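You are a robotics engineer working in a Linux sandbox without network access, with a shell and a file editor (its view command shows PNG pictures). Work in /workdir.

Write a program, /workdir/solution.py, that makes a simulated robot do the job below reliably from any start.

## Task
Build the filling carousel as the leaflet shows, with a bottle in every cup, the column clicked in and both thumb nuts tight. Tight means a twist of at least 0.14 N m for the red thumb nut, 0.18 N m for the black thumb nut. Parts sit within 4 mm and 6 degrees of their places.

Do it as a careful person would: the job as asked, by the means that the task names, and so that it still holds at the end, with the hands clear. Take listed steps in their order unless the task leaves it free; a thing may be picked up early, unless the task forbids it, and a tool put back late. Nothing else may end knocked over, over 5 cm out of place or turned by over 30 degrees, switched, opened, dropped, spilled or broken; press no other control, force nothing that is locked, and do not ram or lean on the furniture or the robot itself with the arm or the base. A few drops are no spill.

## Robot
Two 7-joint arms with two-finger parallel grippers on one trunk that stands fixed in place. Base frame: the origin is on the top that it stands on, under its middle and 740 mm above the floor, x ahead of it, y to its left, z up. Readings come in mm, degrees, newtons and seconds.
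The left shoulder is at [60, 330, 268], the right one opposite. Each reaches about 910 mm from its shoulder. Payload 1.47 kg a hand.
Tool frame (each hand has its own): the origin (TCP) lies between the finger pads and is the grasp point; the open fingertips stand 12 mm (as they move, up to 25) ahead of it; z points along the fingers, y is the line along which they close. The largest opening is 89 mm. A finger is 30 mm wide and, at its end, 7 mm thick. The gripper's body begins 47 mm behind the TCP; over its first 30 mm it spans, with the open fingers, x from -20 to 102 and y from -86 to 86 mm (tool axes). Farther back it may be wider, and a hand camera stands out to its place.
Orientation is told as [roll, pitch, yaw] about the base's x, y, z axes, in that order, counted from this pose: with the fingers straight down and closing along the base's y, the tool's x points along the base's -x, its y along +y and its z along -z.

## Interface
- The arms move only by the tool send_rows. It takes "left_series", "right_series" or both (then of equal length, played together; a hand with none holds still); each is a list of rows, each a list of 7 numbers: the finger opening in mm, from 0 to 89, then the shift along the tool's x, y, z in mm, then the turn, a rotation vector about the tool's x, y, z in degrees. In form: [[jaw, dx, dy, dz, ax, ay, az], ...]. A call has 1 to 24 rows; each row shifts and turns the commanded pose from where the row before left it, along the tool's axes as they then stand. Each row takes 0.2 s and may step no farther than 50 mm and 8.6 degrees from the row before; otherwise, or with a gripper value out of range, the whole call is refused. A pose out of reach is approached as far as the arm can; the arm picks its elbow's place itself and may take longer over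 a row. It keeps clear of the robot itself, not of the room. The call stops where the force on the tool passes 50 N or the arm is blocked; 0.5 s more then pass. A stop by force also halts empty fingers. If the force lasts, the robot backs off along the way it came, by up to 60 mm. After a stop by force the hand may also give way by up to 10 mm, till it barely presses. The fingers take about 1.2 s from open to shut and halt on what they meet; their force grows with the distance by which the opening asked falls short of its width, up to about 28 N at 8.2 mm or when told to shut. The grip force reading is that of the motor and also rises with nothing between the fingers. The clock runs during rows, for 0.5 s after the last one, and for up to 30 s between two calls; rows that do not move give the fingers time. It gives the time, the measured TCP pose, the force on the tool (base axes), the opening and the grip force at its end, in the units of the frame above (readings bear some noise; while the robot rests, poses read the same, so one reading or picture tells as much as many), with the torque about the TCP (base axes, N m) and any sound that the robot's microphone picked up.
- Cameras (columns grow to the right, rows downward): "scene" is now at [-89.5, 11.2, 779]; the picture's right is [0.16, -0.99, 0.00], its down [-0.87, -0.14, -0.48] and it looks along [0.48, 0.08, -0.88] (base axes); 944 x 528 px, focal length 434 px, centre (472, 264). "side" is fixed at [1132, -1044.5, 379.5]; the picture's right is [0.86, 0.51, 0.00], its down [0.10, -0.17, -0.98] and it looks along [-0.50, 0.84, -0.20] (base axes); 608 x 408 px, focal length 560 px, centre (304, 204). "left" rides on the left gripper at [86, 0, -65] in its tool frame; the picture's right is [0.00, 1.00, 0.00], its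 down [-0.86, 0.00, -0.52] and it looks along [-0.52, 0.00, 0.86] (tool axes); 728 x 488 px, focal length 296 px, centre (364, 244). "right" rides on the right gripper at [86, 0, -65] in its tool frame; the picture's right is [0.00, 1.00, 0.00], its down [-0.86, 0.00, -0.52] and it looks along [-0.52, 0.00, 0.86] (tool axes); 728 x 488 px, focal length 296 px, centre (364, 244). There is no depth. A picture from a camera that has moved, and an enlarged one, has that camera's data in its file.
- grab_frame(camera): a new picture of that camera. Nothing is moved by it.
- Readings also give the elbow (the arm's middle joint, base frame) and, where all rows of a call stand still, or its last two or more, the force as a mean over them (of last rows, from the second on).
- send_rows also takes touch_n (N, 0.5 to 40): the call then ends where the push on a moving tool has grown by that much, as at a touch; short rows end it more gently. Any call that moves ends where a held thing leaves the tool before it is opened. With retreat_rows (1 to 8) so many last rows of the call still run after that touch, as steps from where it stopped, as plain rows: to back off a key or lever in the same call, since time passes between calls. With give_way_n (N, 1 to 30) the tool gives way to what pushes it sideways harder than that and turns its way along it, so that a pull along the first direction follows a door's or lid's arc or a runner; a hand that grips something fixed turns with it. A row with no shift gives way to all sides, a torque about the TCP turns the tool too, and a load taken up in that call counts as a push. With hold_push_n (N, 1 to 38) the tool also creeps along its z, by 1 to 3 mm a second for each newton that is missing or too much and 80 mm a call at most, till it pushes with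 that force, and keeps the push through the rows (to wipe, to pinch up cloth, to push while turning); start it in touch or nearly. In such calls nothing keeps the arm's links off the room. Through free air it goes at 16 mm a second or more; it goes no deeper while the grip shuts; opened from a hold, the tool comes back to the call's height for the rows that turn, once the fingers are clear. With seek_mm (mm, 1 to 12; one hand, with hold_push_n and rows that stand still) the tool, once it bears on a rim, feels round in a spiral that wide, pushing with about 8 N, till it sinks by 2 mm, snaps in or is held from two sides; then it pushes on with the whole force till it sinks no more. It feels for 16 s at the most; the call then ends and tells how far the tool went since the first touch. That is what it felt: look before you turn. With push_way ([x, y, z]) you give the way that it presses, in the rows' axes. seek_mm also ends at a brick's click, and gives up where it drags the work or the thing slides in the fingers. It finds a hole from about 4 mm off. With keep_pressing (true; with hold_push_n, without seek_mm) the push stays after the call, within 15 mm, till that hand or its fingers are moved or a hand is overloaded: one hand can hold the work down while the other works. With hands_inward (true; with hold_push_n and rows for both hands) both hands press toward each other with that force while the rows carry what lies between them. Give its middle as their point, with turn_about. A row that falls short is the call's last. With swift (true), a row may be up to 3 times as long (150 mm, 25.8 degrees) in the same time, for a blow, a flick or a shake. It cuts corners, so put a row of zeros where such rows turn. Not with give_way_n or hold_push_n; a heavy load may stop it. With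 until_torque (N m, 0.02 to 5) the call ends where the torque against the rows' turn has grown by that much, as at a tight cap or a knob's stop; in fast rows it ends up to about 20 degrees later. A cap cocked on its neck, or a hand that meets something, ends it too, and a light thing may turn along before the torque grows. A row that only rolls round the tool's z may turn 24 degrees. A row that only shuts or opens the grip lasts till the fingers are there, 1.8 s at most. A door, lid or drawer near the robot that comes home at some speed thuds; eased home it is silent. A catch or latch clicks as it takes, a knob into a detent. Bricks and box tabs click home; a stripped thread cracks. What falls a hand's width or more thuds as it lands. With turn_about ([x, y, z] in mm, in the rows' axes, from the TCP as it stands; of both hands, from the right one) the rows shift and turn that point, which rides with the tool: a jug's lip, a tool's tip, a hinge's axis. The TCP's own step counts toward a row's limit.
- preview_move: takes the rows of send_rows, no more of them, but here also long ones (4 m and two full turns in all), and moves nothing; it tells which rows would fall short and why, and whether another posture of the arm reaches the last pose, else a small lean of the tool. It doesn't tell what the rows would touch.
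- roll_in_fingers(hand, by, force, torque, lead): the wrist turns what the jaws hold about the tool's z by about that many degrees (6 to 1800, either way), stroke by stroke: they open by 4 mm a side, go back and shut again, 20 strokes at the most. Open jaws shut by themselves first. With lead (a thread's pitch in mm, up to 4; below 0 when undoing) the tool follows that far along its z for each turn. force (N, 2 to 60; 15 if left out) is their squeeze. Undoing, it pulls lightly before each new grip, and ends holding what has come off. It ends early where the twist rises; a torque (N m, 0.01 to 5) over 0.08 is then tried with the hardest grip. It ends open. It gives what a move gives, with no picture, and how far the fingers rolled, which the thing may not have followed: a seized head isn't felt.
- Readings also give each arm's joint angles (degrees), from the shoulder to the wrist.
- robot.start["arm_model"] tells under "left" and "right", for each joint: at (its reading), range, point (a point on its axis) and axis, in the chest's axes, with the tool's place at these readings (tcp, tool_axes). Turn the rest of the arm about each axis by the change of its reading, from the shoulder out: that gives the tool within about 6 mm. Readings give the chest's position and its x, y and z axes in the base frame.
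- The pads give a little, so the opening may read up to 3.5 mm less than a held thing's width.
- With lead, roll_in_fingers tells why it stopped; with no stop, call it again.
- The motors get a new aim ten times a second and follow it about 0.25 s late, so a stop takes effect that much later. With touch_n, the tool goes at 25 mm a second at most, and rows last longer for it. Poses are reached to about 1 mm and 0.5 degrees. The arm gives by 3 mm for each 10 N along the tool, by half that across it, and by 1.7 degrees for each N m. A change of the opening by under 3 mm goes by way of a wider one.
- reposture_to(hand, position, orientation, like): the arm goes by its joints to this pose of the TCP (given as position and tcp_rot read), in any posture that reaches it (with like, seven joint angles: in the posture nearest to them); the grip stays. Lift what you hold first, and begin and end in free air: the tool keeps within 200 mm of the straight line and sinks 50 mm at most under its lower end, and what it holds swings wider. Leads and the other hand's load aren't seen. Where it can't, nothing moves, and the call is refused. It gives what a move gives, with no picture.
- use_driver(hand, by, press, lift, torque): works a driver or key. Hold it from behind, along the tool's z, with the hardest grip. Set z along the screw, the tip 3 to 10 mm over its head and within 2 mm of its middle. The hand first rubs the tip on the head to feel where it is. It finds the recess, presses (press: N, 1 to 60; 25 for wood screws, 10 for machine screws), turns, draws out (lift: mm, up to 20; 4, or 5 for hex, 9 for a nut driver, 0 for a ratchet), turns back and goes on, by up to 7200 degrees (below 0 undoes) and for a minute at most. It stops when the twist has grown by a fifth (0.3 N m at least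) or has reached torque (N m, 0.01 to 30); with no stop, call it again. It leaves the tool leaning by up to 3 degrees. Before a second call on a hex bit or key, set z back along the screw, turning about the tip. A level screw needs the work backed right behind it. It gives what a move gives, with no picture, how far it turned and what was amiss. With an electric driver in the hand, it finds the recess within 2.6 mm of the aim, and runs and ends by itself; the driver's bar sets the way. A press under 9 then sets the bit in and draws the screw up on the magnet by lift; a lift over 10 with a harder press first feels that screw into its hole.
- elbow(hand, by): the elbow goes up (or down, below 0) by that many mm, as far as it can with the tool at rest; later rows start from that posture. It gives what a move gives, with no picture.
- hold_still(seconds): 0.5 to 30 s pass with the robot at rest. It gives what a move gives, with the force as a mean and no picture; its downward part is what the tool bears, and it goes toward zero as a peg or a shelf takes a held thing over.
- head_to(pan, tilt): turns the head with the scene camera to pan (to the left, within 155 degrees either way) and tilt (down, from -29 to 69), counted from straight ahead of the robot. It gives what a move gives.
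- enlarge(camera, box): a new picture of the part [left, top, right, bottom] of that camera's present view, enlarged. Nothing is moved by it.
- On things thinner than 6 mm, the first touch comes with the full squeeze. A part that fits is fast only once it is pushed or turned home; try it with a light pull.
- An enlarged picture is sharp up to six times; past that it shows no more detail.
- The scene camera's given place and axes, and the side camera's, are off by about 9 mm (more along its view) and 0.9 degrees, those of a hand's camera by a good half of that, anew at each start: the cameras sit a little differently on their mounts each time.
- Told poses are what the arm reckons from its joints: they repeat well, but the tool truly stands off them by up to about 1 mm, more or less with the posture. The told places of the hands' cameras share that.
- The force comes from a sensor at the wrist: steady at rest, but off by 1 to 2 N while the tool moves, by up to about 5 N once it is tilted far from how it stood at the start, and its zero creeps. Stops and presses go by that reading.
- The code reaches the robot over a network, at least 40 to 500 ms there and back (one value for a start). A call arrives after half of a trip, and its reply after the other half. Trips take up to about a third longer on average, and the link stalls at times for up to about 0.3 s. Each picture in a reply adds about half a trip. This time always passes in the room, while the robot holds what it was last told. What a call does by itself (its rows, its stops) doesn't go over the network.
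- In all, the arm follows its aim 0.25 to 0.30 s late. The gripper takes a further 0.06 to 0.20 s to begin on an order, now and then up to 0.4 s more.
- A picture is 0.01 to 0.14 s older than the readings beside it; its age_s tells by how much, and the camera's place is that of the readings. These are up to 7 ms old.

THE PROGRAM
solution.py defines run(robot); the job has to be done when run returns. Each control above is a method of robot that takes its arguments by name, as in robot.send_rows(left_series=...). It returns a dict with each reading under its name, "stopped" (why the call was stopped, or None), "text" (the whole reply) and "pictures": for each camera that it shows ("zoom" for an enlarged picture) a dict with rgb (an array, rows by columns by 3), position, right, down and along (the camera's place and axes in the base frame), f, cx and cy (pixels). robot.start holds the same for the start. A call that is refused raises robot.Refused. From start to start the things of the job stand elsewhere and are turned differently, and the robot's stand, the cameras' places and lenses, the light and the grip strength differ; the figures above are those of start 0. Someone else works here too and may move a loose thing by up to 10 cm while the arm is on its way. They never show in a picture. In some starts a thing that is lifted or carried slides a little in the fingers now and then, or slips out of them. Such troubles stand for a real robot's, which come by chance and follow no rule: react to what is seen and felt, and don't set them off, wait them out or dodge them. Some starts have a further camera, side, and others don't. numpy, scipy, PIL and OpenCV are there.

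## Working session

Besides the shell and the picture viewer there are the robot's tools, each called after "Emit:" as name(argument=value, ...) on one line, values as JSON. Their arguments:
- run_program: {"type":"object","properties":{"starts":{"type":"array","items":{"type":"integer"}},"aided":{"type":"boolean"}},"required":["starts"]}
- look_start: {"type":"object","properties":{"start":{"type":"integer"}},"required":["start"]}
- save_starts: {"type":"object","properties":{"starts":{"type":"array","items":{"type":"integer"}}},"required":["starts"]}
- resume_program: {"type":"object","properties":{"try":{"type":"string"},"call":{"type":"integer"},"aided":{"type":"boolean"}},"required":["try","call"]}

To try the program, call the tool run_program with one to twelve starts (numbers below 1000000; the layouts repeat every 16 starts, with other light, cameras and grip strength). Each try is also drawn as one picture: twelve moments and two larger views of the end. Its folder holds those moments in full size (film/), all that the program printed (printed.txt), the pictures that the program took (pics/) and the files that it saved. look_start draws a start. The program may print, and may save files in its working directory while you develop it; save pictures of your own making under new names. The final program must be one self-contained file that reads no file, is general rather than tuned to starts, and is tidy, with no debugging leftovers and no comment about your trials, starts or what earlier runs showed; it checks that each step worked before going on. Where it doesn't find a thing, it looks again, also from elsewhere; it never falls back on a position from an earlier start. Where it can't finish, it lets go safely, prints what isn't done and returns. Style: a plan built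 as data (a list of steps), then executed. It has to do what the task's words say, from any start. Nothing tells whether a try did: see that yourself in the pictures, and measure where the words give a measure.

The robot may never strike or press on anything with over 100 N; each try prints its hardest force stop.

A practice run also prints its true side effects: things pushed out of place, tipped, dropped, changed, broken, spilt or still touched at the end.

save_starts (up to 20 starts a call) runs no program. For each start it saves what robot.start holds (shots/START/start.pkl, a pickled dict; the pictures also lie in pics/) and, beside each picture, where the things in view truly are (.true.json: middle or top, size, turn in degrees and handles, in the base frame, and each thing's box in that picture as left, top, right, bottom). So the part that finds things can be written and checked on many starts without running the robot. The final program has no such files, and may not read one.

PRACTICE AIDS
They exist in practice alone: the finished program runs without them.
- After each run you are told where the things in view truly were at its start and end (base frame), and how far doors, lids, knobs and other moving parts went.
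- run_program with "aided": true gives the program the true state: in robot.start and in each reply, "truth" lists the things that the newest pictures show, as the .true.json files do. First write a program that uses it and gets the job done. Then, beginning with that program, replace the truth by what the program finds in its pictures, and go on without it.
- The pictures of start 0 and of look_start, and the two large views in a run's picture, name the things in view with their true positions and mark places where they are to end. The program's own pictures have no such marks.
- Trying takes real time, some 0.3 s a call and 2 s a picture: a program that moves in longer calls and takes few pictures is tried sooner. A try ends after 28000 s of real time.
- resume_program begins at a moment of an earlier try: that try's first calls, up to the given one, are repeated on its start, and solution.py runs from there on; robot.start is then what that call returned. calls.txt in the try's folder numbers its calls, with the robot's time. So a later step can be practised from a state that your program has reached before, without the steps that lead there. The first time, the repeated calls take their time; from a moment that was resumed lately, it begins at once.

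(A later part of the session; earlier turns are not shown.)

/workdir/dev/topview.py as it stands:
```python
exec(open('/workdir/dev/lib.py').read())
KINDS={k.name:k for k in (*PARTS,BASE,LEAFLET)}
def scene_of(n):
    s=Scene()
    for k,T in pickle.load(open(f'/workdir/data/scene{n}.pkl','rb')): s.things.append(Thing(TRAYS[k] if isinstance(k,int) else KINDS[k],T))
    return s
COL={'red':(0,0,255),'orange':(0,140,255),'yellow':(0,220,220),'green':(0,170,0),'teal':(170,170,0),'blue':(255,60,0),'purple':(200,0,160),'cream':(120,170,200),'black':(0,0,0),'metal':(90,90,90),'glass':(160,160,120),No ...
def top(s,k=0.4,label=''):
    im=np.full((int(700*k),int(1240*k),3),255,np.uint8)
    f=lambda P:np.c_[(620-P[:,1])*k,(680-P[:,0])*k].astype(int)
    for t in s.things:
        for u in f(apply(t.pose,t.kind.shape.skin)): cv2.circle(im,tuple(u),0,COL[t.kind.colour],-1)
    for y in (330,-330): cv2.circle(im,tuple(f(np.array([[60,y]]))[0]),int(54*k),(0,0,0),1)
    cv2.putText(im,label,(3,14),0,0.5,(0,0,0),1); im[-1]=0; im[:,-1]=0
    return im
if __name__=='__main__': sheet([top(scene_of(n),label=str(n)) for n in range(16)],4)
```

View /workdir/runs/027_start17/film.png

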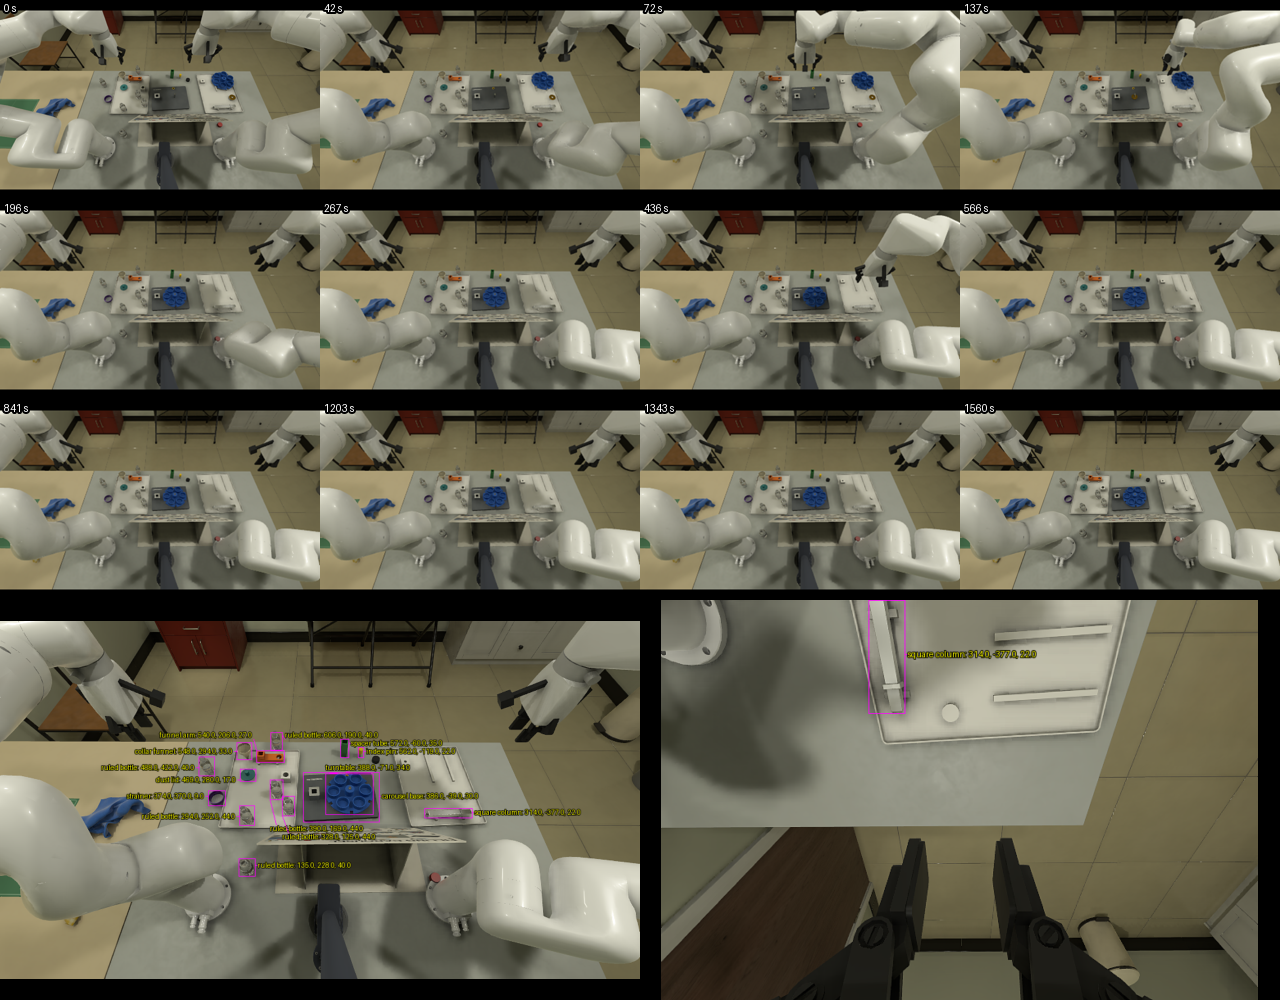

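```bash
cd /workdir && cat dev/mock.py dev/g5.py dev/g1.py dev/t_prev.py; grep -h "SHORT" runs/027_start47/log.txt | head -12 | cut -c60-400; grep -h "leant" runs/027_start17/log.txt | cut -c1-500
```

```text
# kinematic stand-in for the robot, for dry runs of the motion code
import pickle,numpy as np
class Mock:
    class Refused(Exception): pass
    def __init__(s,G,n):
        s.G=G; s.start=pickle.load(open(f'/workdir/shots/{n}/start.pkl','rb')); s.d=dict(s.start); s.K={h:G['Joints'](s.start,h) for h in('left','right')}; s.calls=0; s.log=[]
    def setq(s,h,q):
        T=s.K[h].forward(q)[0]; s.d[h+'_joint angles']=list(q); s.d[h+'_position']=list(T[:3,3]); s.d[h+'_tcp_rot']=list(s.G['tool_rot'](T)); s.calls+=1; return dict(s.d,stopped=None)
    def send_rows(s,left_series=None,right_series=None,**k):
        h='left' if left_series else 'right'; q=np.array(s.d[h+'_joint angles']); T=s.K[h].forward(q)[0]
        for r in left_series or right_series:
            assert np.linalg.norm(r[1:4])<=50 and (np.linalg.norm(r[4:])<=8.6),r
            T=s.G['nudge'](T,np.array(r[1:])); q=s.K[h].solve(T,q); s.d[h+'_width']=r[0]
        s.log.append(('rows',h,len(left_series or right_series),np.round(q).tolist())); return s.setq(h,q)
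    def reposture_to(s,hand,position,orientation,like):
        s.log.append(('rep',hand,np.round(position).tolist(),np.round(like).tolist())); return s.setq(hand,s.K[hand].solve(s.G['tool_pose'](position,orientation),like))
    def preview_move(s,**k): return dict(text='')
    def grab_frame(s,camera): return dict(s.d,stopped=None)
    def enlarge(s,camera,box): return dict(s.d,pictures=dict(zoom=s.d["pictures"][camera]))
    def head_to(s,**k): return dict(s.d,stopped=None)
_S=np.array([[-2.3,20.6,27.5,23.2,24],[-1.5,54.5,-37.3,24.3,2.8],[0.3,-1.7,-97.3,73.9,-26.9],[83,-9.1,-51.2,14.5,27.8],[0.9,67.8,-53.2,20,9.9]])
def _preview(s,left_series=None,right_series=None):
    G=s.G; h='left' if left_series else 'right'; T=s.K[h].forward(np.array(s.d[h+'_joint angles']))[0]; jaw=s.d[h+'_width']; s.previews=getattr(s,'previews',0)+1
    C=np.vstack([np.c_[_S[:,0],k*(_S[:,1]+_S[:,4]/20*(jaw-34)/2),_S[:,2],_S[:,3]] for k in(1,-1)]); bad=False
    for r in left_series or right_series:
        T=G['nudge'](T,np.array(r[1:])); last=G['apart'](G['placed'](T,C),np.array([(60,y,z,R) for y in(-330,330) for z,R in((59.7,65.6),(125.4,61.5))]))<0; bad|=last
    return dict(text='fall short'*int(bad)+' no clear posture'*int(last))
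Mock.preview_move=_preview
# move_aside planning for a part at given places: g5.py layout kind x,y[,yaw] ...
import sys; _a=sys.argv; sys.argv=['x']; __name__='x'
exec(open('/workdir/dev/g1.py').read())
for p in _a[3:]:
    p=[float(x) for x in p.split(',')]; sc,r,H=setup(int(_a[1])); t=sc.one(globals()[_a[2]]); t.pose=shift(*p[:2],0)@turn(Z,p[2] if len(p)>2 else 0); t0=time.time(); g=None
    for rest,h in itertools.product(t.kind.landings(),sorted(H,key=lambda h:-h.sign*t.middle[1])):
        g=choose_grasp(h,t,rest_ends(h,t,rest),10,step=7.5)
        if g: break
    print(p,g and (desc(h,t,g),(-(t.pose@g.tool)[:3,2]).round(2)), round(time.time()-t0),'s previews',getattr(r,'previews',0),flush=True)
    if g:
        P=fetch_poses(t,t.pose@g.tool); h.open(g.grip.width+7); h.travel(P[0],P[1:],g.posture); h.go(*P[1:3]); h.open(g.grip.width); h.load,h.hold,h.grip=t,inverse(g.tool),g.grip; h.go(P[3]); n=len(r.log)
        end=choose_end(h,rest_ends(h,t,rest),10); a,*th=set_poses(end@inverse(h.hold),10); h.travel(a,th); print('   ',[x[0] for x in r.log[n:]],end[:3,3])
exec(open('/workdir/dev/topview.py').read().split("if __name__")[0])
sys.path.insert(0,'/workdir/dev'); from mock import Mock
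def setup(n):
    sc=scene_of(n); r=Mock(globals(),n); H=[Hand(r,s,sc) for s in('left','right')]; H[0].other,H[1].other=H[1],H[0]
    for h in H:
        q=min(h.joints.postures(h.home),key=lambda q:abs(q[2])); h.read(r.setq(h.side,q)); h.aim=h.at
    sc.one(BASE).built=True
    return sc,r,H
def desc(h,t,g):
    tip=apply(g.tool,fingertip(g.grip.width)*Z)
    return f"{h.side[0]} c{g.cost:.1f} w{g.grip.width:.0f} l{angle((t.pose@g.tool)[:3,2],-Z):.0f} tip{np.hypot(*tip[:2]):.0f},{tip[2]:.1f}"
if __name__=='__main__':
  for n in map(int,sys.argv[1:]):
    sc,r,H=setup(n); out=[]
    for st in make_plan():
        k=st.kind; t=max(sc.loose(k),key=lambda t:t.middle[0]); t0=time.time(); g=None
        for h in sorted(H,key=lambda h:-h.sign*t.middle[1]):
            g=choose_grasp(h,t,seat_poses(sc,st),st.rise,st.suits)
            if g: break
        if g:
            h.load,h.hold,h.grip=t,inverse(g.tool),g.grip
            if choose_end(h,seat_poses(sc,st),st.rise) is None: out.append(k.name+' NO END')
            h.load=None
            if g.cost>6 and k is not COLUMN: out.append(k.name+' '+desc(h,t,g))
        else:
            o=f"{k.name} aside {t.middle.round()} "
            for rest,h in itertools.product(sorted(k.rests(),key=lambda r:-r[2,2]),sorted(H,key=lambda h:-h.sign*t.middle[1])):
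                g=choose_grasp(h,t,rest_ends(h,t,rest),10); spot=list(free_spots(h,t))
                if g: o+=desc(h,t,g)+f' to {spot} t{angle(rest[:3,2],Z):.0f}'; break
            out.append(o+f" {time.time()-t0:.0f}s")
        t.pose=sc.one(st.onto).pose@st.seat; t.built=True
    print(n,' | '.join(out),flush=True)

POSES=[[[0.20534, -0.94466, 0.25583, 168.59805], [-0.59131, -0.32804, -0.73671, -315.45463], [0.77986, 0.0, -0.62595, 59.88477], [0.0, 0.0, 0.0, 1.0]], [[-0.30714, -0.90097, -0.30646, 157.91243], [-0.63778, 0.43388, -0.63638, -375.59616], [0.70633, 0.0, -0.70789, 53.58818], [0.0, 0.0, 0.0, 1.0]], [[0.36162, -0.92256, -0.13462, 113.04471], [-0.86459, -0.38586, 0.32186, -419.52135], [-0.34888, 0.0, -0.93717, 73.43697], [0.0, 0.0, 0.0, 1.0]], [[-0.14558, -0.95337, -0.26439, 152.30401], [-0.45986, 0.30182, -0.83513, -402.65268], [0.87598, 0.0, -0.48235, 118.70408], [0.0, 0.0, 0.0, 1.0]], [[0.44594, 0.24876, -0.8598, 111.06386], [0.11453, -0.96857, -0.22082, -390.31157], [-0.8877, 0.0, -0.46041, 95.12837], [0.0, 0.0, 0.0, 1.0]], [[-0.77683, 0.20794, -0.59438, 180.93487], [0.16514, 0.97814, 0.12636, -330.42786], [0.60766, 0.0, -0.79419, 60.38875], [0.0, 0.0, 0.0, 1.0]], [[0.11048, -0.98473, -0.13454, 154.59585], [-0.62494, -0.17409, 0.76102, -316.32098], [-0.77282, 0.0, -0.63463, 110.39516], [0.0, 0.0, 0.0, 1.0]], [[-0.55505, -0.319, -0.76822, 134.43409], [-0.18682, 0.94775, -0.25857, -330.40024], [0.81056, 0.0, -0.58565, 101.03547], [0.0, 0.0, 0.0, 1.0]], [[0.00106, -1.0, -0.00089, 175.93275], [-0.76713, -0.00138, 0.64149, -339.2587], [-0.64149, 0.0, -0.76713, 21.05195], [0.0, 0.0, 0.0, 1.0]], [[0.3617, -0.55693, -0.74766, 162.59447], [-0.24254, -0.83056, 0.50135, -275.69189], [-0.90019, 0.0, -0.43549, 42.97971], [0.0, 0.0, 0.0, 1.0]], [[0.21645, -0.97383, 0.06932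, 117.63557], [-0.92742, -0.22728, -0.29703, -217.95162], [0.30502, 0.0, -0.95235, 114.18714], [0.0, 0.0, 0.0, 1.0]], [[-0.14337, -0.97828, -0.1497, 150.26391], [-0.67663, 0.20728, -0.70655, -279.45521], [0.72223, 0.0, -0.69165, 45.42932], [0.0, 0.0, 0.0, 1.0]], [[-0.90961, 0.1618, -0.38267, 176.88579], [0.14914, 0.98682, 0.06274, -312.84971], [0.38778, 0.0, -0.92175, 28.72268], [0.0, 0.0, 0.0, 1.0]], [[0.6654, -0.3685, 0.64919, 81.43077], [-0.26376, -0.92963, -0.25733, -257.14871], [0.69833, 0.0, -0.71577, 55.80619], [0.0, 0.0, 0.0, 1.0]], [[0.87541, -0.17039, -0.45235, 97.92943], [-0.15138, -0.98538, 0.07822, -425.91519], [-0.45906, 0.0, -0.88841, 98.00044], [0.0, 0.0, 0.0, 1.0]], [[-0.57001, -0.50365, 0.64917, 52.32004], [-0.33231, 0.86391, 0.37846, -419.83008], [-0.75144, 0.0, -0.65981, 44.39149], [0.0, 0.0, 0.0, 1.0]], [[0.6854, 0.24013, -0.68744, 138.76579], [0.16954, -0.97074, -0.17005, -255.50376], [-0.70816, 0.0, -0.70606, 107.65061], [0.0, 0.0, 0.0, 1.0]], [[0.83873, -0.17882, -0.51436, 141.619], [-0.15244, -0.98388, 0.09348, -243.46965], [-0.52278, 0.0, -0.85247, 105.88726], [0.0, 0.0, 0.0, 1.0]], [[0.58113, 0.11166, 0.80611, 65.37967], [0.0653, -0.99375, 0.09058, -410.61094], [0.81119, 0.0, -0.58479, 24.14424], [0.0, 0.0, 0.0, 1.0]], [[-0.35416, -0.83896, 0.41318, 44.64609], [-0.546, 0.54419, 0.63698, -424.23373], [-0.75925, 0.0, -0.6508, 31.9534], [0.0, 0.0, 0.0, 1.0]], [[-0.12232, -0.97921, -0.16184, 197.07204], [-0.59042, 0.20286, -0.78118, -356.71154], [0.79777, 0.0, -0.60296, 64.69576], [0.0, 0.0, 0.0, 1.0]], [[-0.62364, 0.00905, -0.78166, 81.90887], [0.00565, 0.99996, 0.00708, -459.75183], [0.78169, 0.0, -0.62367, 62.32624], [0.0, 0.0, 0.0, 1.0]], [[0.13581, 0.97124, -0.19557, 106.97897], [0.554, -0.2381, -0.79774, -243.81504], [-0.82137, 0.0, -0.5704,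 32.10371], [0.0, 0.0, 0.0, 1.0]], [[-0.27433, 0.85857, -0.43312, 167.59915], [0.45941, 0.51269, 0.72532, -272.73674], [0.8448, 0.0, -0.53508, 112.66936], [0.0, 0.0, 0.0, 1.0]], [[0.50971, -0.4108, 0.75594, 86.00946], [-0.22966, -0.91173, -0.3406, -246.38866], [0.82913, 0.0, -0.55906, 40.068], [0.0, 0.0, 0.0, 1.0]], [[0.18129, 0.96142, 0.20688, 68.47111], [0.63364, -0.27507, 0.72307, -416.16404], [0.75209, 0.0, -0.65906, 30.37942], [0.0, 0.0, 0.0, 1.0]], [[-0.71168, -0.64019, -0.28925, 114.66487], [-0.59308, 0.76822, -0.24104, -234.62607], [0.37652, 0.0, -0.92641, 59.00315], [0.0, 0.0, 0.0, 1.0]], [[-0.04899, -0.99663, -0.06585, 66.26877], [-0.59486, 0.08207, -0.79963, -254.89368], [0.80233, 0.0, -0.59687, 98.12244], [0.0, 0.0, 0.0, 1.0]], [[-0.51212, -0.14865, 0.84595, 180.95544], [-0.07698, 0.98889, 0.12716, -459.29611], [-0.85546, 0.0, -0.51787, 11.06828], [0.0, 0.0, 0.0, 1.0]], [[-0.15333, 0.94376, -0.29293, 139.99505], [0.43767, 0.33063, 0.83614, -377.15176], [0.88597, 0.0, -0.46375, 60.86673], [0.0, 0.0, 0.0, 1.0]], [[0.21787, 0.88978, -0.40103, 108.67138], [0.42476, -0.45639, -0.78185, -262.67173], [-0.8787, 0.0, -0.47738, 16.87453], [0.0, 0.0, 0.0, 1.0]], [[0.44149, 0.66761, 0.59949, 61.63606], [0.39589, -0.74451, 0.53757, -427.09544], [0.80521, 0.0, -0.59299, 66.30073], [0.0, 0.0, 0.0, 1.0]], [[0.96317, -0.1365, 0.23168, 57.84376], [-0.13271, -0.99064, -0.03192, -514.09131], [0.23387, 0.0, -0.97227, 111.29738], [0.0, 0.0, 0.0, 1.0]], [[-0.09451, 0.99312, 0.06917, 153.36312], [0.8014, 0.11712, -0.58655, -293.46549], [-0.59062, 0.0, -0.80695, 41.53412], [0.0, 0.0, 0.0, 1.0]], [[0.33199, -0.65688, -0.67698, 165.88281], [-0.28922, -0.754, 0.58978, -307.707], [-0.89785, 0.0, -0.4403, 107.42584], [0.0, 0.0, 0.0, 1.0]], [[0.3436, 0.83035, -0.4387, 156.77532], [0.512, -0.55725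, -0.65371, -409.6693], [-0.78727, 0.0, -0.61661, 14.49961], [0.0, 0.0, 0.0, 1.0]], [[-0.42395, 0.66176, -0.61833, 152.12762], [0.37422, 0.74971, 0.5458, -335.95149], [0.82476, 0.0, -0.56548, 71.01312], [0.0, 0.0, 0.0, 1.0]], [[0.76896, 0.27428, -0.57747, 56.90711], [0.21932, -0.96165, -0.1647, -232.47089], [-0.60049, 0.0, -0.79963, 51.0914], [0.0, 0.0, 0.0, 1.0]], [[-0.84457, 0.29104, -0.44943, 92.27039], [0.25692, 0.95671, 0.13672, -439.97645], [0.46977, 0.0, -0.88279, 85.27342], [0.0, 0.0, 0.0, 1.0]], [[0.55333, -0.4137, -0.72296, 56.05809], [-0.25144, -0.91041, 0.32852, -148.98025], [-0.7941, 0.0, -0.60778, 94.29674], [0.0, 0.0, 0.0, 1.0]], [[-0.41974, 0.88143, -0.21655, 104.21788], [0.78333, 0.47231, 0.40413, -444.73652], [0.45849, 0.0, -0.8887, 82.64553], [0.0, 0.0, 0.0, 1.0]], [[-0.63601, 0.45966, -0.61985, 85.95828], [0.32918, 0.8881, 0.32082, -403.50145], [0.69795, 0.0, -0.71615, 97.16054], [0.0, 0.0, 0.0, 1.0]], [[-0.27767, -0.81302, -0.51175, 131.91432], [-0.38773, 0.58223, -0.71461, -321.35881], [0.87896, 0.0, -0.4769, 70.88015], [0.0, 0.0, 0.0, 1.0]], [[0.31279, -0.92181, -0.22895, 140.11373], [-0.74384, -0.38763, 0.54446, -338.46125], [-0.59064, 0.0, -0.80693, 102.45481], [0.0, 0.0, 0.0, 1.0]], [[0.48962, -0.44914, -0.74736, 149.00256], [-0.24613, -0.89346, 0.37569, -339.86344], [-0.83647, 0.0, -0.54801, 12.16824], [0.0, 0.0, 0.0, 1.0]], [[0.30496, -0.94138, 0.14426, 37.33659], [-0.85097, -0.33736, -0.40254, -184.72111], [0.42761, 0.0, -0.90397, 13.93265], [0.0, 0.0, 0.0, 1.0]], [[-0.92824, -0.0006, -0.37198, 211.56027], [-0.00056, 1.0, -0.00022, -283.48102], [0.37198, 0.0, -0.92824, 33.39255], [0.0, 0.0, 0.0, 1.0]], [[0.68293, 0.38285, -0.62211, 151.9632], [0.28303, -0.92381, -0.25782, -368.23152], [-0.67342, 0.0, -0.73926, 94.22324], [0.0, 0.0, 0.0, 1.0]],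 [[0.49706, -0.80371, -0.32709, 166.67085], [-0.67138, -0.59503, 0.4418, -381.49667], [-0.5497, 0.0, -0.83536, 90.81368], [0.0, 0.0, 0.0, 1.0]], [[0.59775, 0.70045, -0.38997, 113.12494], [0.58664, -0.7137, -0.38272, -274.34149], [-0.5464, 0.0, -0.83753, 26.16984], [0.0, 0.0, 0.0, 1.0]], [[0.51365, -0.75192, 0.41326, 155.70174], [-0.58585, -0.65926, -0.47134, -276.07169], [0.62685, 0.0, -0.77914, 106.79462], [0.0, 0.0, 0.0, 1.0]], [[0.49186, -0.5612, 0.66568, 58.08305], [-0.3335, -0.82768, -0.45136, -211.85902], [0.80427, 0.0, -0.59426, 50.77227], [0.0, 0.0, 0.0, 1.0]], [[0.73842, 0.10764, -0.66569, 90.91006], [0.07995, -0.99419, -0.07208, -224.08536], [-0.66958, 0.0, -0.74274, 119.65213], [0.0, 0.0, 0.0, 1.0]], [[-0.22608, -0.93226, -0.28246, 149.56924], [-0.58255, 0.3618, -0.72783, -432.57826], [0.78072, 0.0, -0.62489, 100.54912], [0.0, 0.0, 0.0, 1.0]], [[0.74603, -0.41144, 0.52359, 66.3492], [-0.33678, -0.91143, -0.23636, -224.30918], [0.57447, 0.0, -0.81852, 98.74127], [0.0, 0.0, 0.0, 1.0]], [[-0.09062, -0.99473, -0.04804, 206.32535], [-0.87886, 0.10257, -0.46593, -287.72696], [0.4684, 0.0, -0.88352, 11.60793], [0.0, 0.0, 0.0, 1.0]], [[0.31253, 0.88858, 0.33578, 146.85314], [0.60539, -0.45872, 0.65044, -404.02513], [0.732, 0.0, -0.6813, 27.68044], [0.0, 0.0, 0.0, 1.0]], [[-0.50696, -0.78541, -0.35515, 134.19043], [-0.64327, 0.61898, -0.45063, -219.86981], [0.57376, 0.0, -0.81902, 52.02803], [0.0, 0.0, 0.0, 1.0]], [[-0.35287, -0.87385, -0.33447, 137.76723], [-0.63422, 0.4862, -0.60115, -380.00304], [0.68793, 0.0, -0.72577, 117.28004], [0.0, 0.0, 0.0, 1.0]], [[-0.40513, -0.72636, 0.55522, 178.05766], [-0.42815, 0.68731, 0.58676, -367.24934], [-0.80781, 0.0, -0.58944, 105.51656], [0.0, 0.0, 0.0, 1.0]], [[-0.52269, -0.8335, -0.17908, 127.7838], [-0.78851, 0.55251, -0.27015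, -230.45557], [0.32411, 0.0, -0.94602, 66.33472], [0.0, 0.0, 0.0, 1.0]], [[-0.87373, 0.12382, -0.47039, 198.93904], [0.10902, 0.99231, 0.05869, -279.54281], [0.47404, 0.0, -0.88051, 26.27867], [0.0, 0.0, 0.0, 1.0]], [[0.08214, 0.99651, 0.01492, 102.20916], [0.98047, -0.08348, 0.17805, -504.80459], [0.17868, 0.0, -0.98391, 82.4706], [0.0, 0.0, 0.0, 1.0]], [[-0.11158, 0.99203, 0.0585, 94.07414], [0.87859, 0.12598, -0.46067, -255.62087], [-0.46437, 0.0, -0.88564, 119.60108], [0.0, 0.0, 0.0, 1.0]], [[-0.1847, 0.96207, -0.20076, 128.84218], [0.65137, 0.2728, 0.70802, -376.00943], [0.73593, 0.0, -0.67705, 86.42581], [0.0, 0.0, 0.0, 1.0]], [[-0.22811, -0.93774, -0.26193, 156.2071], [-0.61586, 0.34734, -0.70716, -264.67038], [0.75411, 0.0, -0.65675, 21.4375], [0.0, 0.0, 0.0, 1.0]], [[0.13179, 0.99023, 0.04559, 167.51441], [0.93581, -0.13945, 0.32374, -388.26079], [0.32694, 0.0, -0.94505, 102.96476], [0.0, 0.0, 0.0, 1.0]], [[-0.75362, -0.28878, -0.59047, 134.82937], [-0.22732, 0.9574, -0.1781, -302.10858], [0.61675, 0.0, -0.78716, 63.41381], [0.0, 0.0, 0.0, 1.0]], [[0.36235, -0.87448, 0.32248, 88.32082], [-0.65324, -0.48507, -0.58137, -248.11421], [0.66482, 0.0, -0.747, 33.10317],< truncated 51266 characters >10804], [-0.68456, 0.0, -0.72896, 50.57654], [0.0, 0.0, 0.0, 1.0]], [[0.23927, 0.92146, -0.30604, 104.75886], [0.56756, -0.38847, -0.72592, -271.04162], [-0.7878, 0.0, -0.61593, 105.37882], [0.0, 0.0, 0.0, 1.0]], [[0.07758, -0.99529, -0.05809, 138.71149], [-0.79669, -0.09692, 0.59657, -394.91807], [-0.59939, 0.0, -0.80046, 27.11922], [0.0, 0.0, 0.0, 1.0]], [[-0.75557, -0.4734, -0.45277, 195.19218], [-0.40607, 0.88085, -0.24334, -359.98105], [0.51402, 0.0, -0.85778, 39.06914], [0.0, 0.0, 0.0, 1.0]], [[-0.12728, 0.98682, -0.09995, 128.37574], [0.7761, 0.16184, 0.60949, -403.89791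], [0.61763, 0.0, -0.78647, 50.87068], [0.0, 0.0, 0.0, 1.0]], [[0.2299, -0.91871, -0.32111, 171.88032], [-0.53482, -0.39493, 0.74699, -259.32018], [-0.81309, 0.0, -0.58214, 59.70432], [0.0, 0.0, 0.0, 1.0]], [[0.31576, 0.86532, -0.38924, 141.09664], [0.54515, -0.50121, -0.67201, -394.26373], [-0.7766, 0.0, -0.63, 42.45925], [0.0, 0.0, 0.0, 1.0]], [[-0.3951, 0.55088, -0.73514, 58.83751], [0.26079, 0.83458, 0.48524, -407.2383], [0.88084, 0.0, -0.47341, 97.28503], [0.0, 0.0, 0.0, 1.0]], [[-0.35634, -0.87938, -0.31577, 50.58609], [-0.65815, 0.47612, -0.58323, -242.17466], [0.66322, 0.0, -0.74842, 51.34294], [0.0, 0.0, 0.0, 1.0]], [[-0.76438, 0.32116, -0.55909, 157.97064], [0.25922, 0.94703, 0.1896, -306.11073], [0.59037, 0.0, -0.80714, 113.72231], [0.0, 0.0, 0.0, 1.0]], [[-0.60297, -0.66775, -0.43651, 133.86862], [-0.54089, 0.74439, -0.39157, -269.91072], [0.5864, 0.0, -0.81002, 20.00387], [0.0, 0.0, 0.0, 1.0]], [[-0.44854, -0.80599, -0.38626, 173.55227], [-0.61074, 0.59193, -0.52593, -286.99997], [0.65253, 0.0, -0.75776, 63.45765], [0.0, 0.0, 0.0, 1.0]], [[0.19713, 0.94746, -0.25192, 139.47168], [0.58388, -0.31989, -0.74616, -325.60169], [-0.78754, 0.0, -0.61626, 28.58051], [0.0, 0.0, 0.0, 1.0]], [[-0.24024, 0.84549, 0.47689, 82.61644], [0.38038, 0.53399, -0.75509, -254.74837], [-0.89308, 0.0, -0.4499, 34.6841], [0.0, 0.0, 0.0, 1.0]], [[0.81218, -0.34448, 0.47084, 44.14652], [-0.29802, -0.93879, -0.17277, -215.33153], [0.50154, 0.0, -0.86514, 86.85506], [0.0, 0.0, 0.0, 1.0]], [[0.41245, 0.54661, -0.72877, 133.32492], [0.26923, -0.83739, -0.47571, -279.46571], [-0.87029, 0.0, -0.49255, 79.06758], [0.0, 0.0, 0.0, 1.0]], [[-0.71993, 0.39689, -0.56936, 121.70942], [0.31131, 0.91786, 0.2462, -392.13419], [0.62031, 0.0, -0.78436, 21.35888], [0.0, 0.0, 0.0, 1.0]], [[0.50323, -0.43175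, -0.74857, 142.65653], [-0.24087, -0.90199, 0.35831, -253.14288], [-0.82991, 0.0, -0.5579, 60.1775], [0.0, 0.0, 0.0, 1.0]], [[-0.43405, 0.58164, -0.68797, 74.98932], [0.31036, 0.81345, 0.49192, -201.43514], [0.84574, 0.0, -0.53359, 78.00643], [0.0, 0.0, 0.0, 1.0]], [[0.61573, 0.43857, -0.65462, 128.09722], [0.30048, -0.8987, -0.31946, -412.67897], [-0.72841, 0.0, -0.68514, 16.46622], [0.0, 0.0, 0.0, 1.0]], [[0.25889, 0.83895, 0.47869, 54.74644], [0.3991, -0.54421, 0.73794, -413.35675], [0.8796, 0.0, -0.47572, 29.58258], [0.0, 0.0, 0.0, 1.0]], [[0.76447, 0.01911, -0.64437, 98.93267], [0.01461, -0.99982, -0.01232, -423.3737], [-0.64449, 0.0, -0.76461, 110.52949], [0.0, 0.0, 0.0, 1.0]], [[0.37327, 0.63701, -0.67445, 151.72554], [0.30846, -0.77085, -0.55735, -377.9872], [-0.87494, 0.0, -0.48423, 31.49008], [0.0, 0.0, 0.0, 1.0]], [[-0.02529, -0.99839, 0.05078, 170.68522], [-0.445, 0.05673, 0.89373, -341.99441], [-0.89518, 0.0, -0.44571, 112.23471], [0.0, 0.0, 0.0, 1.0]], [[-0.214, 0.88613, -0.41107, 157.98483], [0.40918, 0.46344, 0.786, -235.86832], [0.887, 0.0, -0.46176, 15.86887], [0.0, 0.0, 0.0, 1.0]], [[-0.40846, -0.57591, -0.70816, 84.01834], [-0.28775, 0.81751, -0.49888, -432.31878], [0.86624, 0.0, -0.49963, 117.58503], [0.0, 0.0, 0.0, 1.0]], [[0.68408, -0.56877, -0.45666, 104.80522], [-0.47305, -0.8225, 0.31579, -146.1957], [-0.55521, 0.0, -0.83171, 111.25211], [0.0, 0.0, 0.0, 1.0]], [[0.68643, 0.59967, -0.41135, 135.57618], [0.51438, -0.80025, -0.30824, -426.5677], [-0.51402, 0.0, -0.85778, 98.06667], [0.0, 0.0, 0.0, 1.0]], [[0.82816, -0.55006, -0.10769, 182.94099], [-0.54546, -0.83513, 0.07093, -212.92557], [-0.12895, 0.0, -0.99165, 109.02367], [0.0, 0.0, 0.0, 1.0]], [[0.54343, -0.80623, 0.23383, 168.87834], [-0.74058, -0.5916, -0.31867, -194.38412], [0.39525, 0.0,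 -0.91857, 26.29247], [0.0, 0.0, 0.0, 1.0]], [[0.02895, -0.99788, -0.05831, 92.45584], [-0.4438, -0.0651, 0.89376, -442.20058], [-0.89566, 0.0, -0.44474, 34.17754], [0.0, 0.0, 0.0, 1.0]], [[-0.63287, 0.20015, -0.74794, 79.16457], [0.12928, 0.97977, 0.15279, -226.43666], [0.76339, 0.0, -0.64594, 54.22259], [0.0, 0.0, 0.0, 1.0]], [[-0.73118, 0.65949, -0.17448, 200.50686], [0.64148, 0.75171, 0.15308, -294.13682], [0.23211, 0.0, -0.97269, 91.61928], [0.0, 0.0, 0.0, 1.0]], [[-0.89474, -0.40526, -0.18762, 222.73016], [-0.39664, 0.9142, -0.08317, -309.03663], [0.20522, 0.0, -0.97872, 44.46552], [0.0, 0.0, 0.0, 1.0]], [[0.35523, 0.69811, -0.62165, 134.63922], [0.34636, -0.71599, -0.60613, -330.74902], [-0.86824, 0.0, -0.49615, 98.43933], [0.0, 0.0, 0.0, 1.0]], [[-0.60065, 0.06639, -0.79675, 122.07744], [0.03997, 0.99779, 0.05302, -232.96241], [0.79851, 0.0, -0.60198, 82.72977], [0.0, 0.0, 0.0, 1.0]], [[0.60662, 0.63927, -0.4726, 169.64639], [0.50429, -0.76899, -0.39288, -318.68054], [-0.61458, 0.0, -0.78885, 48.83107], [0.0, 0.0, 0.0, 1.0]], [[0.61022, -0.10936, -0.78465, 137.08152], [-0.06714, -0.994, 0.08633, -345.46375], [-0.78938, 0.0, -0.6139, 23.78868], [0.0, 0.0, 0.0, 1.0]], [[-0.81816, 0.19384, -0.54132, 148.93292], [0.16166, 0.98103, 0.10696, -433.92817], [0.55179, 0.0, -0.83398, 113.73207], [0.0, 0.0, 0.0, 1.0]], [[0.99775, -0.03127, -0.05933, 231.4194], [-0.03121, -0.99951, 0.00186, -353.55792], [-0.05936, 0.0, -0.99824, 91.09081], [0.0, 0.0, 0.0, 1.0]], [[-0.27141, -0.96144, -0.0445, 66.98322], [-0.94877, 0.27503, -0.15555, -148.18485], [0.16179, 0.0, -0.98683, 57.83588], [0.0, 0.0, 0.0, 1.0]], [[-0.50682, 0.82236, -0.25858, 124.46004], [0.73252, 0.56897, 0.37374, -434.08926], [0.45448, 0.0, -0.89076, 104.19975], [0.0, 0.0, 0.0, 1.0]], [[0.32229, 0.76196, -0.56174, 174.92189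], [0.37918, -0.64763, -0.66091, -329.55742], [-0.86738, 0.0, -0.49764, 47.45027], [0.0, 0.0, 0.0, 1.0]], [[0.57881, -0.03505, -0.81471, 47.04541], [-0.0203, -0.99939, 0.02857, -473.22783], [-0.81521, 0.0, -0.57917, 96.29409], [0.0, 0.0, 0.0, 1.0]], [[0.38081, -0.77388, -0.50606, 123.64265], [-0.46532, -0.63333, 0.61836, -297.34629], [-0.79904, 0.0, -0.60128, 20.59114], [0.0, 0.0, 0.0, 1.0]], [[0.42912, 0.52769, -0.73307, 100.41633], [0.26658, -0.84944, -0.45541, -271.73532], [-0.86301, 0.0, -0.50518, 101.17687], [0.0, 0.0, 0.0, 1.0]], [[-0.03084, 0.99931, -0.0208, 71.33374], [0.82844, 0.0372, 0.55884, -433.56353], [0.55922, 0.0, -0.82902, 38.29693], [0.0, 0.0, 0.0, 1.0]], [[0.62591, 0.1699, -0.76116, 98.54008], [0.10791, -0.98546, -0.13123, -228.21595], [-0.77239, 0.0, -0.63515, 87.36437], [0.0, 0.0, 0.0, 1.0]], [[0.45849, -0.64535, -0.61099, 138.5025], [-0.38734, -0.76389, 0.51618, -286.48142], [-0.79985, 0.0, -0.6002, 25.49651], [0.0, 0.0, 0.0, 1.0]], [[0.47576, -0.68923, -0.54645, 85.09406], [-0.45258, -0.72454, 0.51982, -417.80351], [-0.7542, 0.0, -0.65664, 11.44162], [0.0, 0.0, 0.0, 1.0]], [[0.20538, 0.90432, -0.3742, 128.27634], [0.43511, -0.42686, -0.79276, -356.65769], [-0.87664, 0.0, -0.48115, 12.44203], [0.0, 0.0, 0.0, 1.0]], [[-0.34457, -0.79725, 0.49565, 117.18869], [-0.45508, 0.60365, 0.65461, -389.1062], [-0.82108, 0.0, -0.57081, 13.43593], [0.0, 0.0, 0.0, 1.0]], [[0.28206, -0.88082, 0.38026, 158.56576], [-0.52476, -0.47345, -0.70744, -314.07158], [0.80316, 0.0, -0.59576, 46.4606], [0.0, 0.0, 0.0, 1.0]], [[-0.00812, -0.99996, -0.00349, 72.39662], [-0.91879, 0.00884, -0.39464, -210.70452], [0.39465, 0.0, -0.91883, 98.71582], [0.0, 0.0, 0.0, 1.0]], [[0.53759, -0.77933, 0.32192, 79.43798], [-0.66862, -0.62661, -0.40038, -239.21451], [0.51375, 0.0, -0.85794, 74.22031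], [0.0, 0.0, 0.0, 1.0]], [[0.62448, 0.61445, -0.48215, 97.63858], [0.48636, -0.78895, -0.37551, -229.06005], [-0.61112, 0.0, -0.79154, 24.23824], [0.0, 0.0, 0.0, 1.0]], [[-0.3883, 0.48821, -0.78158, 151.84385], [0.21722, 0.87272, 0.43723, -369.06874], [0.89557, 0.0, -0.44493, 45.76152], [0.0, 0.0, 0.0, 1.0]], [[0.02327, -0.99925, 0.0309, 133.75266], [-0.60111, -0.03869, -0.79823, -306.1738], [0.79883, 0.0, -0.60156, 118.63586], [0.0, 0.0, 0.0, 1.0]], [[0.18549, -0.92403, -0.33431, 135.39479], [-0.4483, -0.38232, 0.808, -359.19618], [-0.87443, 0.0, -0.48516, 13.60255], [0.0, 0.0, 0.0, 1.0]], [[-0.42202, -0.78853, -0.44734, 132.85935], [-0.54111, 0.61499, -0.57357, -372.89164], [0.72739, 0.0, -0.68622, 75.04741], [0.0, 0.0, 0.0, 1.0]], [[0.29277, 0.82743, -0.47922, 150.01159], [0.43137, -0.56157, -0.70609, -321.42933], [-0.85335, 0.0, -0.52134, 91.35023], [0.0, 0.0, 0.0, 1.0]], [[-0.76088, -0.26046, -0.59432, 175.00107], [-0.20527, 0.96548, -0.16033, -311.56954], [0.61556, 0.0, -0.78809, 75.40978], [0.0, 0.0, 0.0, 1.0]], [[0.07739, -0.99692, -0.01278, 150.24507], [-0.9836, -0.07843, 0.16243, -438.13311], [-0.16293, 0.0, -0.98664, 113.53413], [0.0, 0.0, 0.0, 1.0]], [[0.7721, 0.60543, -0.19316, 104.53119], [0.58733, -0.7959, -0.14694, -200.41011], [-0.2427, 0.0, -0.9701, 87.41141], [0.0, 0.0, 0.0, 1.0]], [[-0.77148, -0.36083, -0.52405, 194.89253], [-0.29848, 0.93263, -0.20275, -340.26481], [0.5619, 0.0, -0.8272, 66.14312], [0.0, 0.0, 0.0, 1.0]], [[-0.35336, 0.88212, 0.31145, 138.35575], [0.66177, 0.47102, -0.58327, -241.65412], [-0.66121, 0.0, -0.7502, 106.56956], [0.0, 0.0, 0.0, 1.0]], [[0.40599, 0.5592, -0.72282, 108.32477], [0.27385, -0.82903, -0.48756, -407.76988], [-0.87188, 0.0, -0.48971, 109.29666], [0.0, 0.0, 0.0, 1.0]], [[0.59403, 0.38491, -0.70638, 89.04399], [0.24774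, -0.92295, -0.29459, -413.94225], [-0.76535, 0.0, -0.64362, 67.61987], [0.0, 0.0, 0.0, 1.0]], [[-0.48923, 0.79475, 0.35919, 116.44392], [0.64063, 0.60693, -0.47035, -273.53654], [-0.59182, 0.0, -0.80607, 94.37161], [0.0, 0.0, 0.0, 1.0]], [[-0.00919, -0.99983, 0.01574, 82.35311], [-0.50388, 0.01823, 0.86358, -419.51864], [-0.86372, 0.0, -0.50397, 101.46702], [0.0, 0.0, 0.0, 1.0]], [[-0.44615, -0.86585, -0.2264, 160.05984], [-0.77213, 0.50031, -0.39181, -233.37842], [0.45251, 0.0, -0.89176, 116.15465], [0.0, 0.0, 0.0, 1.0]], [[-0.78062, 0.45243, -0.43122, 179.6745], [0.39602, 0.8918, 0.21876, -369.16959], [0.48354, 0.0, -0.87532, 10.17245], [0.0, 0.0, 0.0, 1.0]], [[0.81144, 0.4414, -0.38305, 154.81633], [0.39916, -0.89731, -0.18843, -368.44915], [-0.42689, 0.0, -0.9043, 85.05557], [0.0, 0.0, 0.0, 1.0]], [[-0.58911, 0.7823, -0.20237, 187.59801], [0.73986, 0.6229, 0.25415, -308.68926], [0.32488, 0.0, -0.94576, 99.65694], [0.0, 0.0, 0.0, 1.0]]]
def run(robot):
    import json
    scene = Scene()
    left, right = hands = Hand(robot, "left", scene), Hand(robot, "right", scene)
    left.other, right.other = right, left
    h = right
    h.go(raised(h.at, 100))
    h.travel(upright(350, -330, 200, 0)); h.open(36)
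    res=[]
    for T in POSES:
        res.append(robot.preview_move(right_series=[[36.0, *map(float, difference(h.at, np.array(T)))]])['text'])
    json.dump(res,open('res.json','w'))
: row 1 (row 1: the arm would meet the robot's body; short by 33.0 mm and 6.0 degrees; no clear posture reaches the last pose from here; it does with the tool turned by [-10.0, 4.0, 11.0] degrees about the base axes)
: row 1 (row 1: the arm would meet the robot's body; short by 16.0 mm and 4.0 degrees; no clear posture reaches the last pose from here; it does with the tool turned by [-11.0, -7.0, 8.0] degrees about the base axes)
: row 1 (row 1: the arm would meet the robot's body; short by 33.0 mm and 6.0 degrees; no clear posture reaches the last pose from here; it does with the tool turned by [-8.0, 3.0, 12.0] degrees about the base axes)
: row 1 (row 1: the arm would meet the robot's body; short by 5.0 mm and 1.0 degrees; no clear posture reaches the last pose from here; it does with the tool turned by [-10.0, -7.0, 8.0] degrees about the base axes)
: row 1 (row 1: the arm would meet the robot's body; short by 20.0 mm and 5.0 degrees; no clear posture reaches the last pose from here; it does with the tool turned by [-11.0, -7.0, 8.0] degrees about the base axes)
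: row 1 (row 1: the arm would meet the robot's body; short by 33.0 mm and 6.0 degrees; no clear posture reaches the last pose from here; it does with the tool turned by [-10.0, 4.0, 11.0] degrees about the base axes)
: row 1 (row 1: the arm would meet the robot's body; short by 28.0 mm and 5.0 degrees; no clear posture reaches the last pose from here; it does with the tool turned by [-7.0, 3.0, 13.0] degrees about the base axes)
: row 1 (row 1: the arm would meet the robot's body; short by 5.0 mm and 1.0 degrees; no clear posture reaches the last pose from here; it does with the tool turned by [-6.0, -14.0, 0.0] degrees about the base axes)
: row 1 (row 1: the arm would meet the robot's body; short by 5.0 mm and 1.0 degrees; no clear posture reaches the last pose from here; it does with the tool turned by [-10.0, -7.0, 8.0] degrees about the base axes)
: row 1 (row 1: the arm would meet the robot's body; short by 33.0 mm and 6.0 degrees; no clear posture reaches the last pose from here; it does with the tool turned by [-8.0, 3.0, 12.0] degrees about the base axes)
: row 1 (row 1: the arm would meet the robot's body; short by 5.0 mm and 1.0 degrees; no clear posture reaches the last pose from here; it does with the tool turned by [-6.0, -14.0, 0.0] degrees about the base axes)
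: row 1 (row 1: the arm would meet the robot's body; short by 28.0 mm and 5.0 degrees; no clear posture reaches the last pose from here; it does with the tool turned by [-7.0, 3.0, 13.0] degrees about the base axes)
[172 460s]    repo r  | the right upper arm leant on something, up to 107 N / hardest press of base, trunk or arm so far: 104 N / stops so far: 1 / stopped (right hand): the arm was blocked (upper arm on something outside) | F [-0.3  0.4  0.2] w 88.8 at [ 175.  -379.5  250.3]
[207 706s]    repo r  | the right upper arm leant on something, up to 104 N / hardest press of base, trunk or arm so far: 104 N / stops so far: 2 / stopped (right hand): the arm was blocked (upper arm on something outside) | F [-0.2  0.5 -0.3] w 88.5 at [ 175.5 -380.3  251.1]
[242 937s]    repo r  | the right upper arm leant on something, up to 101 N / hardest press of base, trunk or arm so far: 104 N / stops so far: 3 / stopped (right hand): the arm was blocked (upper arm on something outside) | F [-0.3  1.1  0.2] w 88.8 at [ 175.2 -380.   250.7]
[283 1164s]    repo r  | the right upper arm leant on something, up to 107 N / hardest press of base, trunk or arm so far: 105 N / stops so far: 4 / stopped (right hand): the arm was blocked (upper arm on something outside) | F [0.3 0.8 0.1] w 88.5 at [ 175.  -380.7  251.5]
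[324 1389s]    repo r  | the right upper arm leant on something, up to 102 N / hardest press of base, trunk or arm so far: 105 N / stops so far: 5 / stopped (right hand): the arm was blocked (upper arm on something outside) | F [ 0.   0.9 -0.2] w 88.8 at [ 175.4 -380.1  250.9]
```

```bash
cd /workdir && cat dev/lib.py; ls data shots | head -60; tail -5 runs/027_start17/calls.txt | cut -c1-300
```

```text
import glob,pickle,sys,time,json,os
for f in sorted(glob.glob('/workdir/src/*.py')): exec(compile(open(f).read(),f,'exec'))
np.set_printoptions(precision=2,suppress=True,linewidth=170)
def overlay(v,items,k=1.0,crop=None,flip=None,r=0.7):
    """items: (shape,T[,label]); crop: (centre3d,half mm)"""
    im=v.rgb[...,::-1].copy()
    if crop is not None:
        m=v.project(np.array(crop[0],float)); h=crop[1]*v.scale(np.array(crop[0],float)); size=(crop[2],)*2; k=crop[2]/2/h; A=np.array([[k,0,crop[2]/2-k*m[0]],[0,k,crop[2]/2-k*m[1]]])
    else: A=np.array([[k,0,(k-1)/2],[0,k,(k-1)/2]]); size=tuple((v.size*k).astype(int))
    flip=v.camera.name!='scene' if flip is None else flip
    if flip: A=-A; A[:,2]+=np.array(size)-1
    im=cv2.warpAffine(im,A,size,flags=cv2.INTER_CUBIC)
    for it in items:
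        _,u,_,_=seen_edges(v,it[0],it[1]); u=u@A[:,:2].T+A[:,2]
        for q in u: cv2.circle(im,tuple(np.round(q*16).astype(int)),int(16*r),(0,0,255),-1,cv2.LINE_AA,4)
        if len(it)>2 and len(u): cv2.putText(im,it[2],(int(u[:,0].min()),int(u[:,1].min())-2),0,0.4,(0,255,255),1)
    return im
def sheet(ims,cols,out='/workdir/v/a.png'):
    h=max(i.shape[0] for i in ims); w=max(i.shape[1] for i in ims)
    ims=[np.pad(i,((0,h-i.shape[0]),(0,w-i.shape[1]),(0,0))) for i in ims]
    while len(ims)%cols: ims.append(ims[0]*0)
    cv2.imwrite(out,np.vstack([np.hstack(ims[i:i+cols]) for i in range(0,len(ims),cols)]))
def truth(n):
    T=[]
    for f in sorted(glob.glob(f'/workdir/shots/{n%16}/pics/*.true.json')):
        for t in json.load(open(f))['things']:
            if not any(t['name']==s['name'] and t['centre']==s['centre'] for s in T): T.append(t)
    return T
def load(n,mounts=True):
    d=pickle.load(open(f'/workdir/data/s{n}.pkl','rb')); cams={k:Camera(k) for k in('left','right','scene')}
    if mounts:
        m=pickle.load(open('/workdir/data/mounts.pkl','rb'))[n]
        for k in('left','right'): cams[k].mount=m[k][0]
        d['base']=m['right'][1]
    vs=[]
    for side,tag,p,b in d.pop('pics'):
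        v=View(p,cams[side],b); v.tag=tag; v.side=side; vs.append(v)
    spots = grid((280, -250), (620, 250), 5)
    for k in('left','right'): cams[k].white=np.median(np.vstack([lookup(v.smooth, v.project(spots[v.shows(spots)])) for v in vs if v.side==k and v.tag=='base']),axis=0)
    return vs,d
def rect(v,z,c,half,k=6,T=np.eye(4),grid=10):
    xs=np.arange(-half[0]*k,half[0]*k)/k+c[0]; ys=-np.arange(-half[1]*k,half[1]*k)/k+c[1]
    G=np.stack([*np.meshgrid(xs,ys),np.full((len(ys),len(xs)),z)],-1)
    im=cv2.remap(v.rgb[...,::-1].copy(),v.project(apply(T,G)).astype(np.float32),None,cv2.INTER_CUBIC)
    if grid:
      for g in range(int(np.ceil(xs[0]/grid))*grid,int(xs[-1])+1,grid):
        x=int(round((g-xs[0])*k)); im[::6,x:x+1]=(0,0,255); cv2.putText(im,str(g),(x+1,10),0,0.35,(0,255,255),1)
      for g in range(int(np.ceil(ys[-1]/grid))*grid,int(ys[0])+1,grid):
        y=int(round((ys[0]-g)*k)); im[y:y+1,::6]=(0,0,255); cv2.putText(im,str(g),(0,y-1),0,0.35,(0,255,255),1)
    return im
def pfit(views,make,par,T,free,dof=(1,1,0,0,0,1),ranges=(3,1.5,0.8,0.6)):
    from scipy.spatial import cKDTree
    par=dict(par); dof=np.flatnonzero(dof)
    for rng in ranges:
      for it in range(2):
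        S=make(par); Sd={n:make({**par,n:par[n]+0.3}) for n in free}; rows=[];res=[];ws=[]
        for v in views:
            eye=apply(inverse(T),v.eye); P,u,n,_=seen_edges(v,S,T)
            if len(P)<8: continue
            px=float(v.scale(apply(T,S.middle))); off,cl=v.edges_across(u,n,max(1.5,rng*px)); sc=cl*np.exp(-(off/max(1.5,rng*px))**2); k=sc.argmax(1); i=np.arange(len(k)); off=off[i,k]; ok=cl[i,k]>0.3; J=[]
            Pa,Ta=S.edges(eye); Tn=Ta[cKDTree(Pa).query(P)[1]]
            for d in dof: J.append(((v.project(apply(nudge(T,np.eye(6)[d]*0.01),P))-u)*n).sum(1)/0.01)
            for nm in free:
                P2,T2=Sd[nm].edges(eye); _,i=cKDTree(np.c_[P2,T2*3]).query(np.c_[P,Tn*3]); d=P2[i]-P; d-=T2[i]*(d*T2[i]).sum(1)[:,None]
                d[np.linalg.norm(d,axis=1)>0.55]=0
                J.append(((v.project(apply(T,P+d))-u)*n).sum(1)/0.3)
            rows.append(np.array(J).T[ok]/px); res.append(off[ok]/px)
        J=np.vstack(rows); r=np.concatenate(res); x=np.zeros(J.shape[1])
        for k in range(6):
            w=1/(1+((r-J@x)/(rng*0.35))**2)**2; x=np.linalg.solve(J.T@(J*w[:,None])+0.05*np.eye(len(x)),J.T@(w*r))
        st=np.zeros(6); st[dof]=x[:len(dof)]; T=nudge(T,st)
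        for i,nm in enumerate(free): par[nm]+=x[len(dof)+i]
    print({k:round(float(par[k]),1) for k in free},'T',np.round(T[:3,3],1),round(heading(T),2),'med',round(float(np.median(abs(r))),2))
    return par,T
KINDS={k.name:k for k in (*PARTS,BASE,LEAFLET,UNSEEN)}
def view(run,n):
    """logged view n of a run -> view, scene, record"""
    d=pickle.load(open(f'/workdir/runs/{run}/views/{n}.pkl','rb')); cam=Camera(d['side']); cam.mount=d['mount']; cam.white=d['white']; A=d['told']
    v=View(dict(rgb=cv2.imread(f'/workdir/runs/{run}/views/{n}.png')[...,::-1].copy(),f=d['f'],cx=d['centre'][0]+.5,cy=d['centre'][1]+.5,right=A[:3,0],down=A[:3,1],along=A[:3,2],position=A[:3,3]),cam,d['blockers'])
    sc=Scene(); sc.things=[Thing(TRAYS[k] if isinstance(k,int) else KINDS[k],T,b) for k,T,b in d['things']]
    return v,sc,d
def hands_at(start,sc,d):
    sys.path.insert(0,'/workdir/dev'); from mock import Mock
    r=Mock(globals(),start%16); H=[Hand(r,s,sc) for s in('left','right')]; H[0].other,H[1].other=H[1],H[0]
    for h in H:
        q=d['q'] if h.side==d['side'] else min(h.joints.postures(h.home),key=lambda q:abs(q[2]))
        r.d[h.side+'_width']=d['width']; h.read(r.setq(h.side,q)); h.aim=h.at; h.jaw=h.width
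    return H
def run_views(run,a=0,b=60):
    """logged views a..b with the mounts and whites that the run ended up with"""
    ns=sorted(int(os.path.basename(f)[:-4]) for f in glob.glob(f'/workdir/runs/{run}/views/*.pkl')); cams={}; vs=[]
    for n in ns:
        d=pickle.load(open(f'/workdir/runs/{run}/views/{n}.pkl','rb'))
        if d['mount'].any(): c=cams.setdefault(d['side'],Camera(d['side'])); c.mount=d['mount']; c.white=d['white']
    for n in ns:
        if a<=n<=b:
            v,_,d=view(run,n); v.camera=cams.get(d['side'],v.camera); v.update(); v.n=n; v.side=d['side']; vs.append(v)
    return vs
data:
mounts.pkl
prev_in.pkl
s0.pkl
s1.pkl
s10.pkl
s11.pkl
s12.pkl
s13.pkl
s14.pkl
s15.pkl
s2.pkl
s3.pkl
s4.pkl
s5.pkl
s6.pkl
s7.pkl
s8.pkl
s9.pkl
scene0.pkl
scene1.pkl
scene10.pkl
scene11.pkl
scene12.pkl
scene13.pkl
scene14.pkl
scene15.pkl
scene2.pkl
scene3.pkl
scene4.pkl
scene5.pkl
scene6.pkl
scene7.pkl
scene8.pkl
scene9.pkl

shots:
0
1
10
11
12
13
14
15
2
3
4
5
6
7
8
9
335 1515.9 s preview_move
336 1536.8 s preview_move
337 1539.1 s preview_move
338 1557.9 s preview_move
339 1560.4 s preview_move
```

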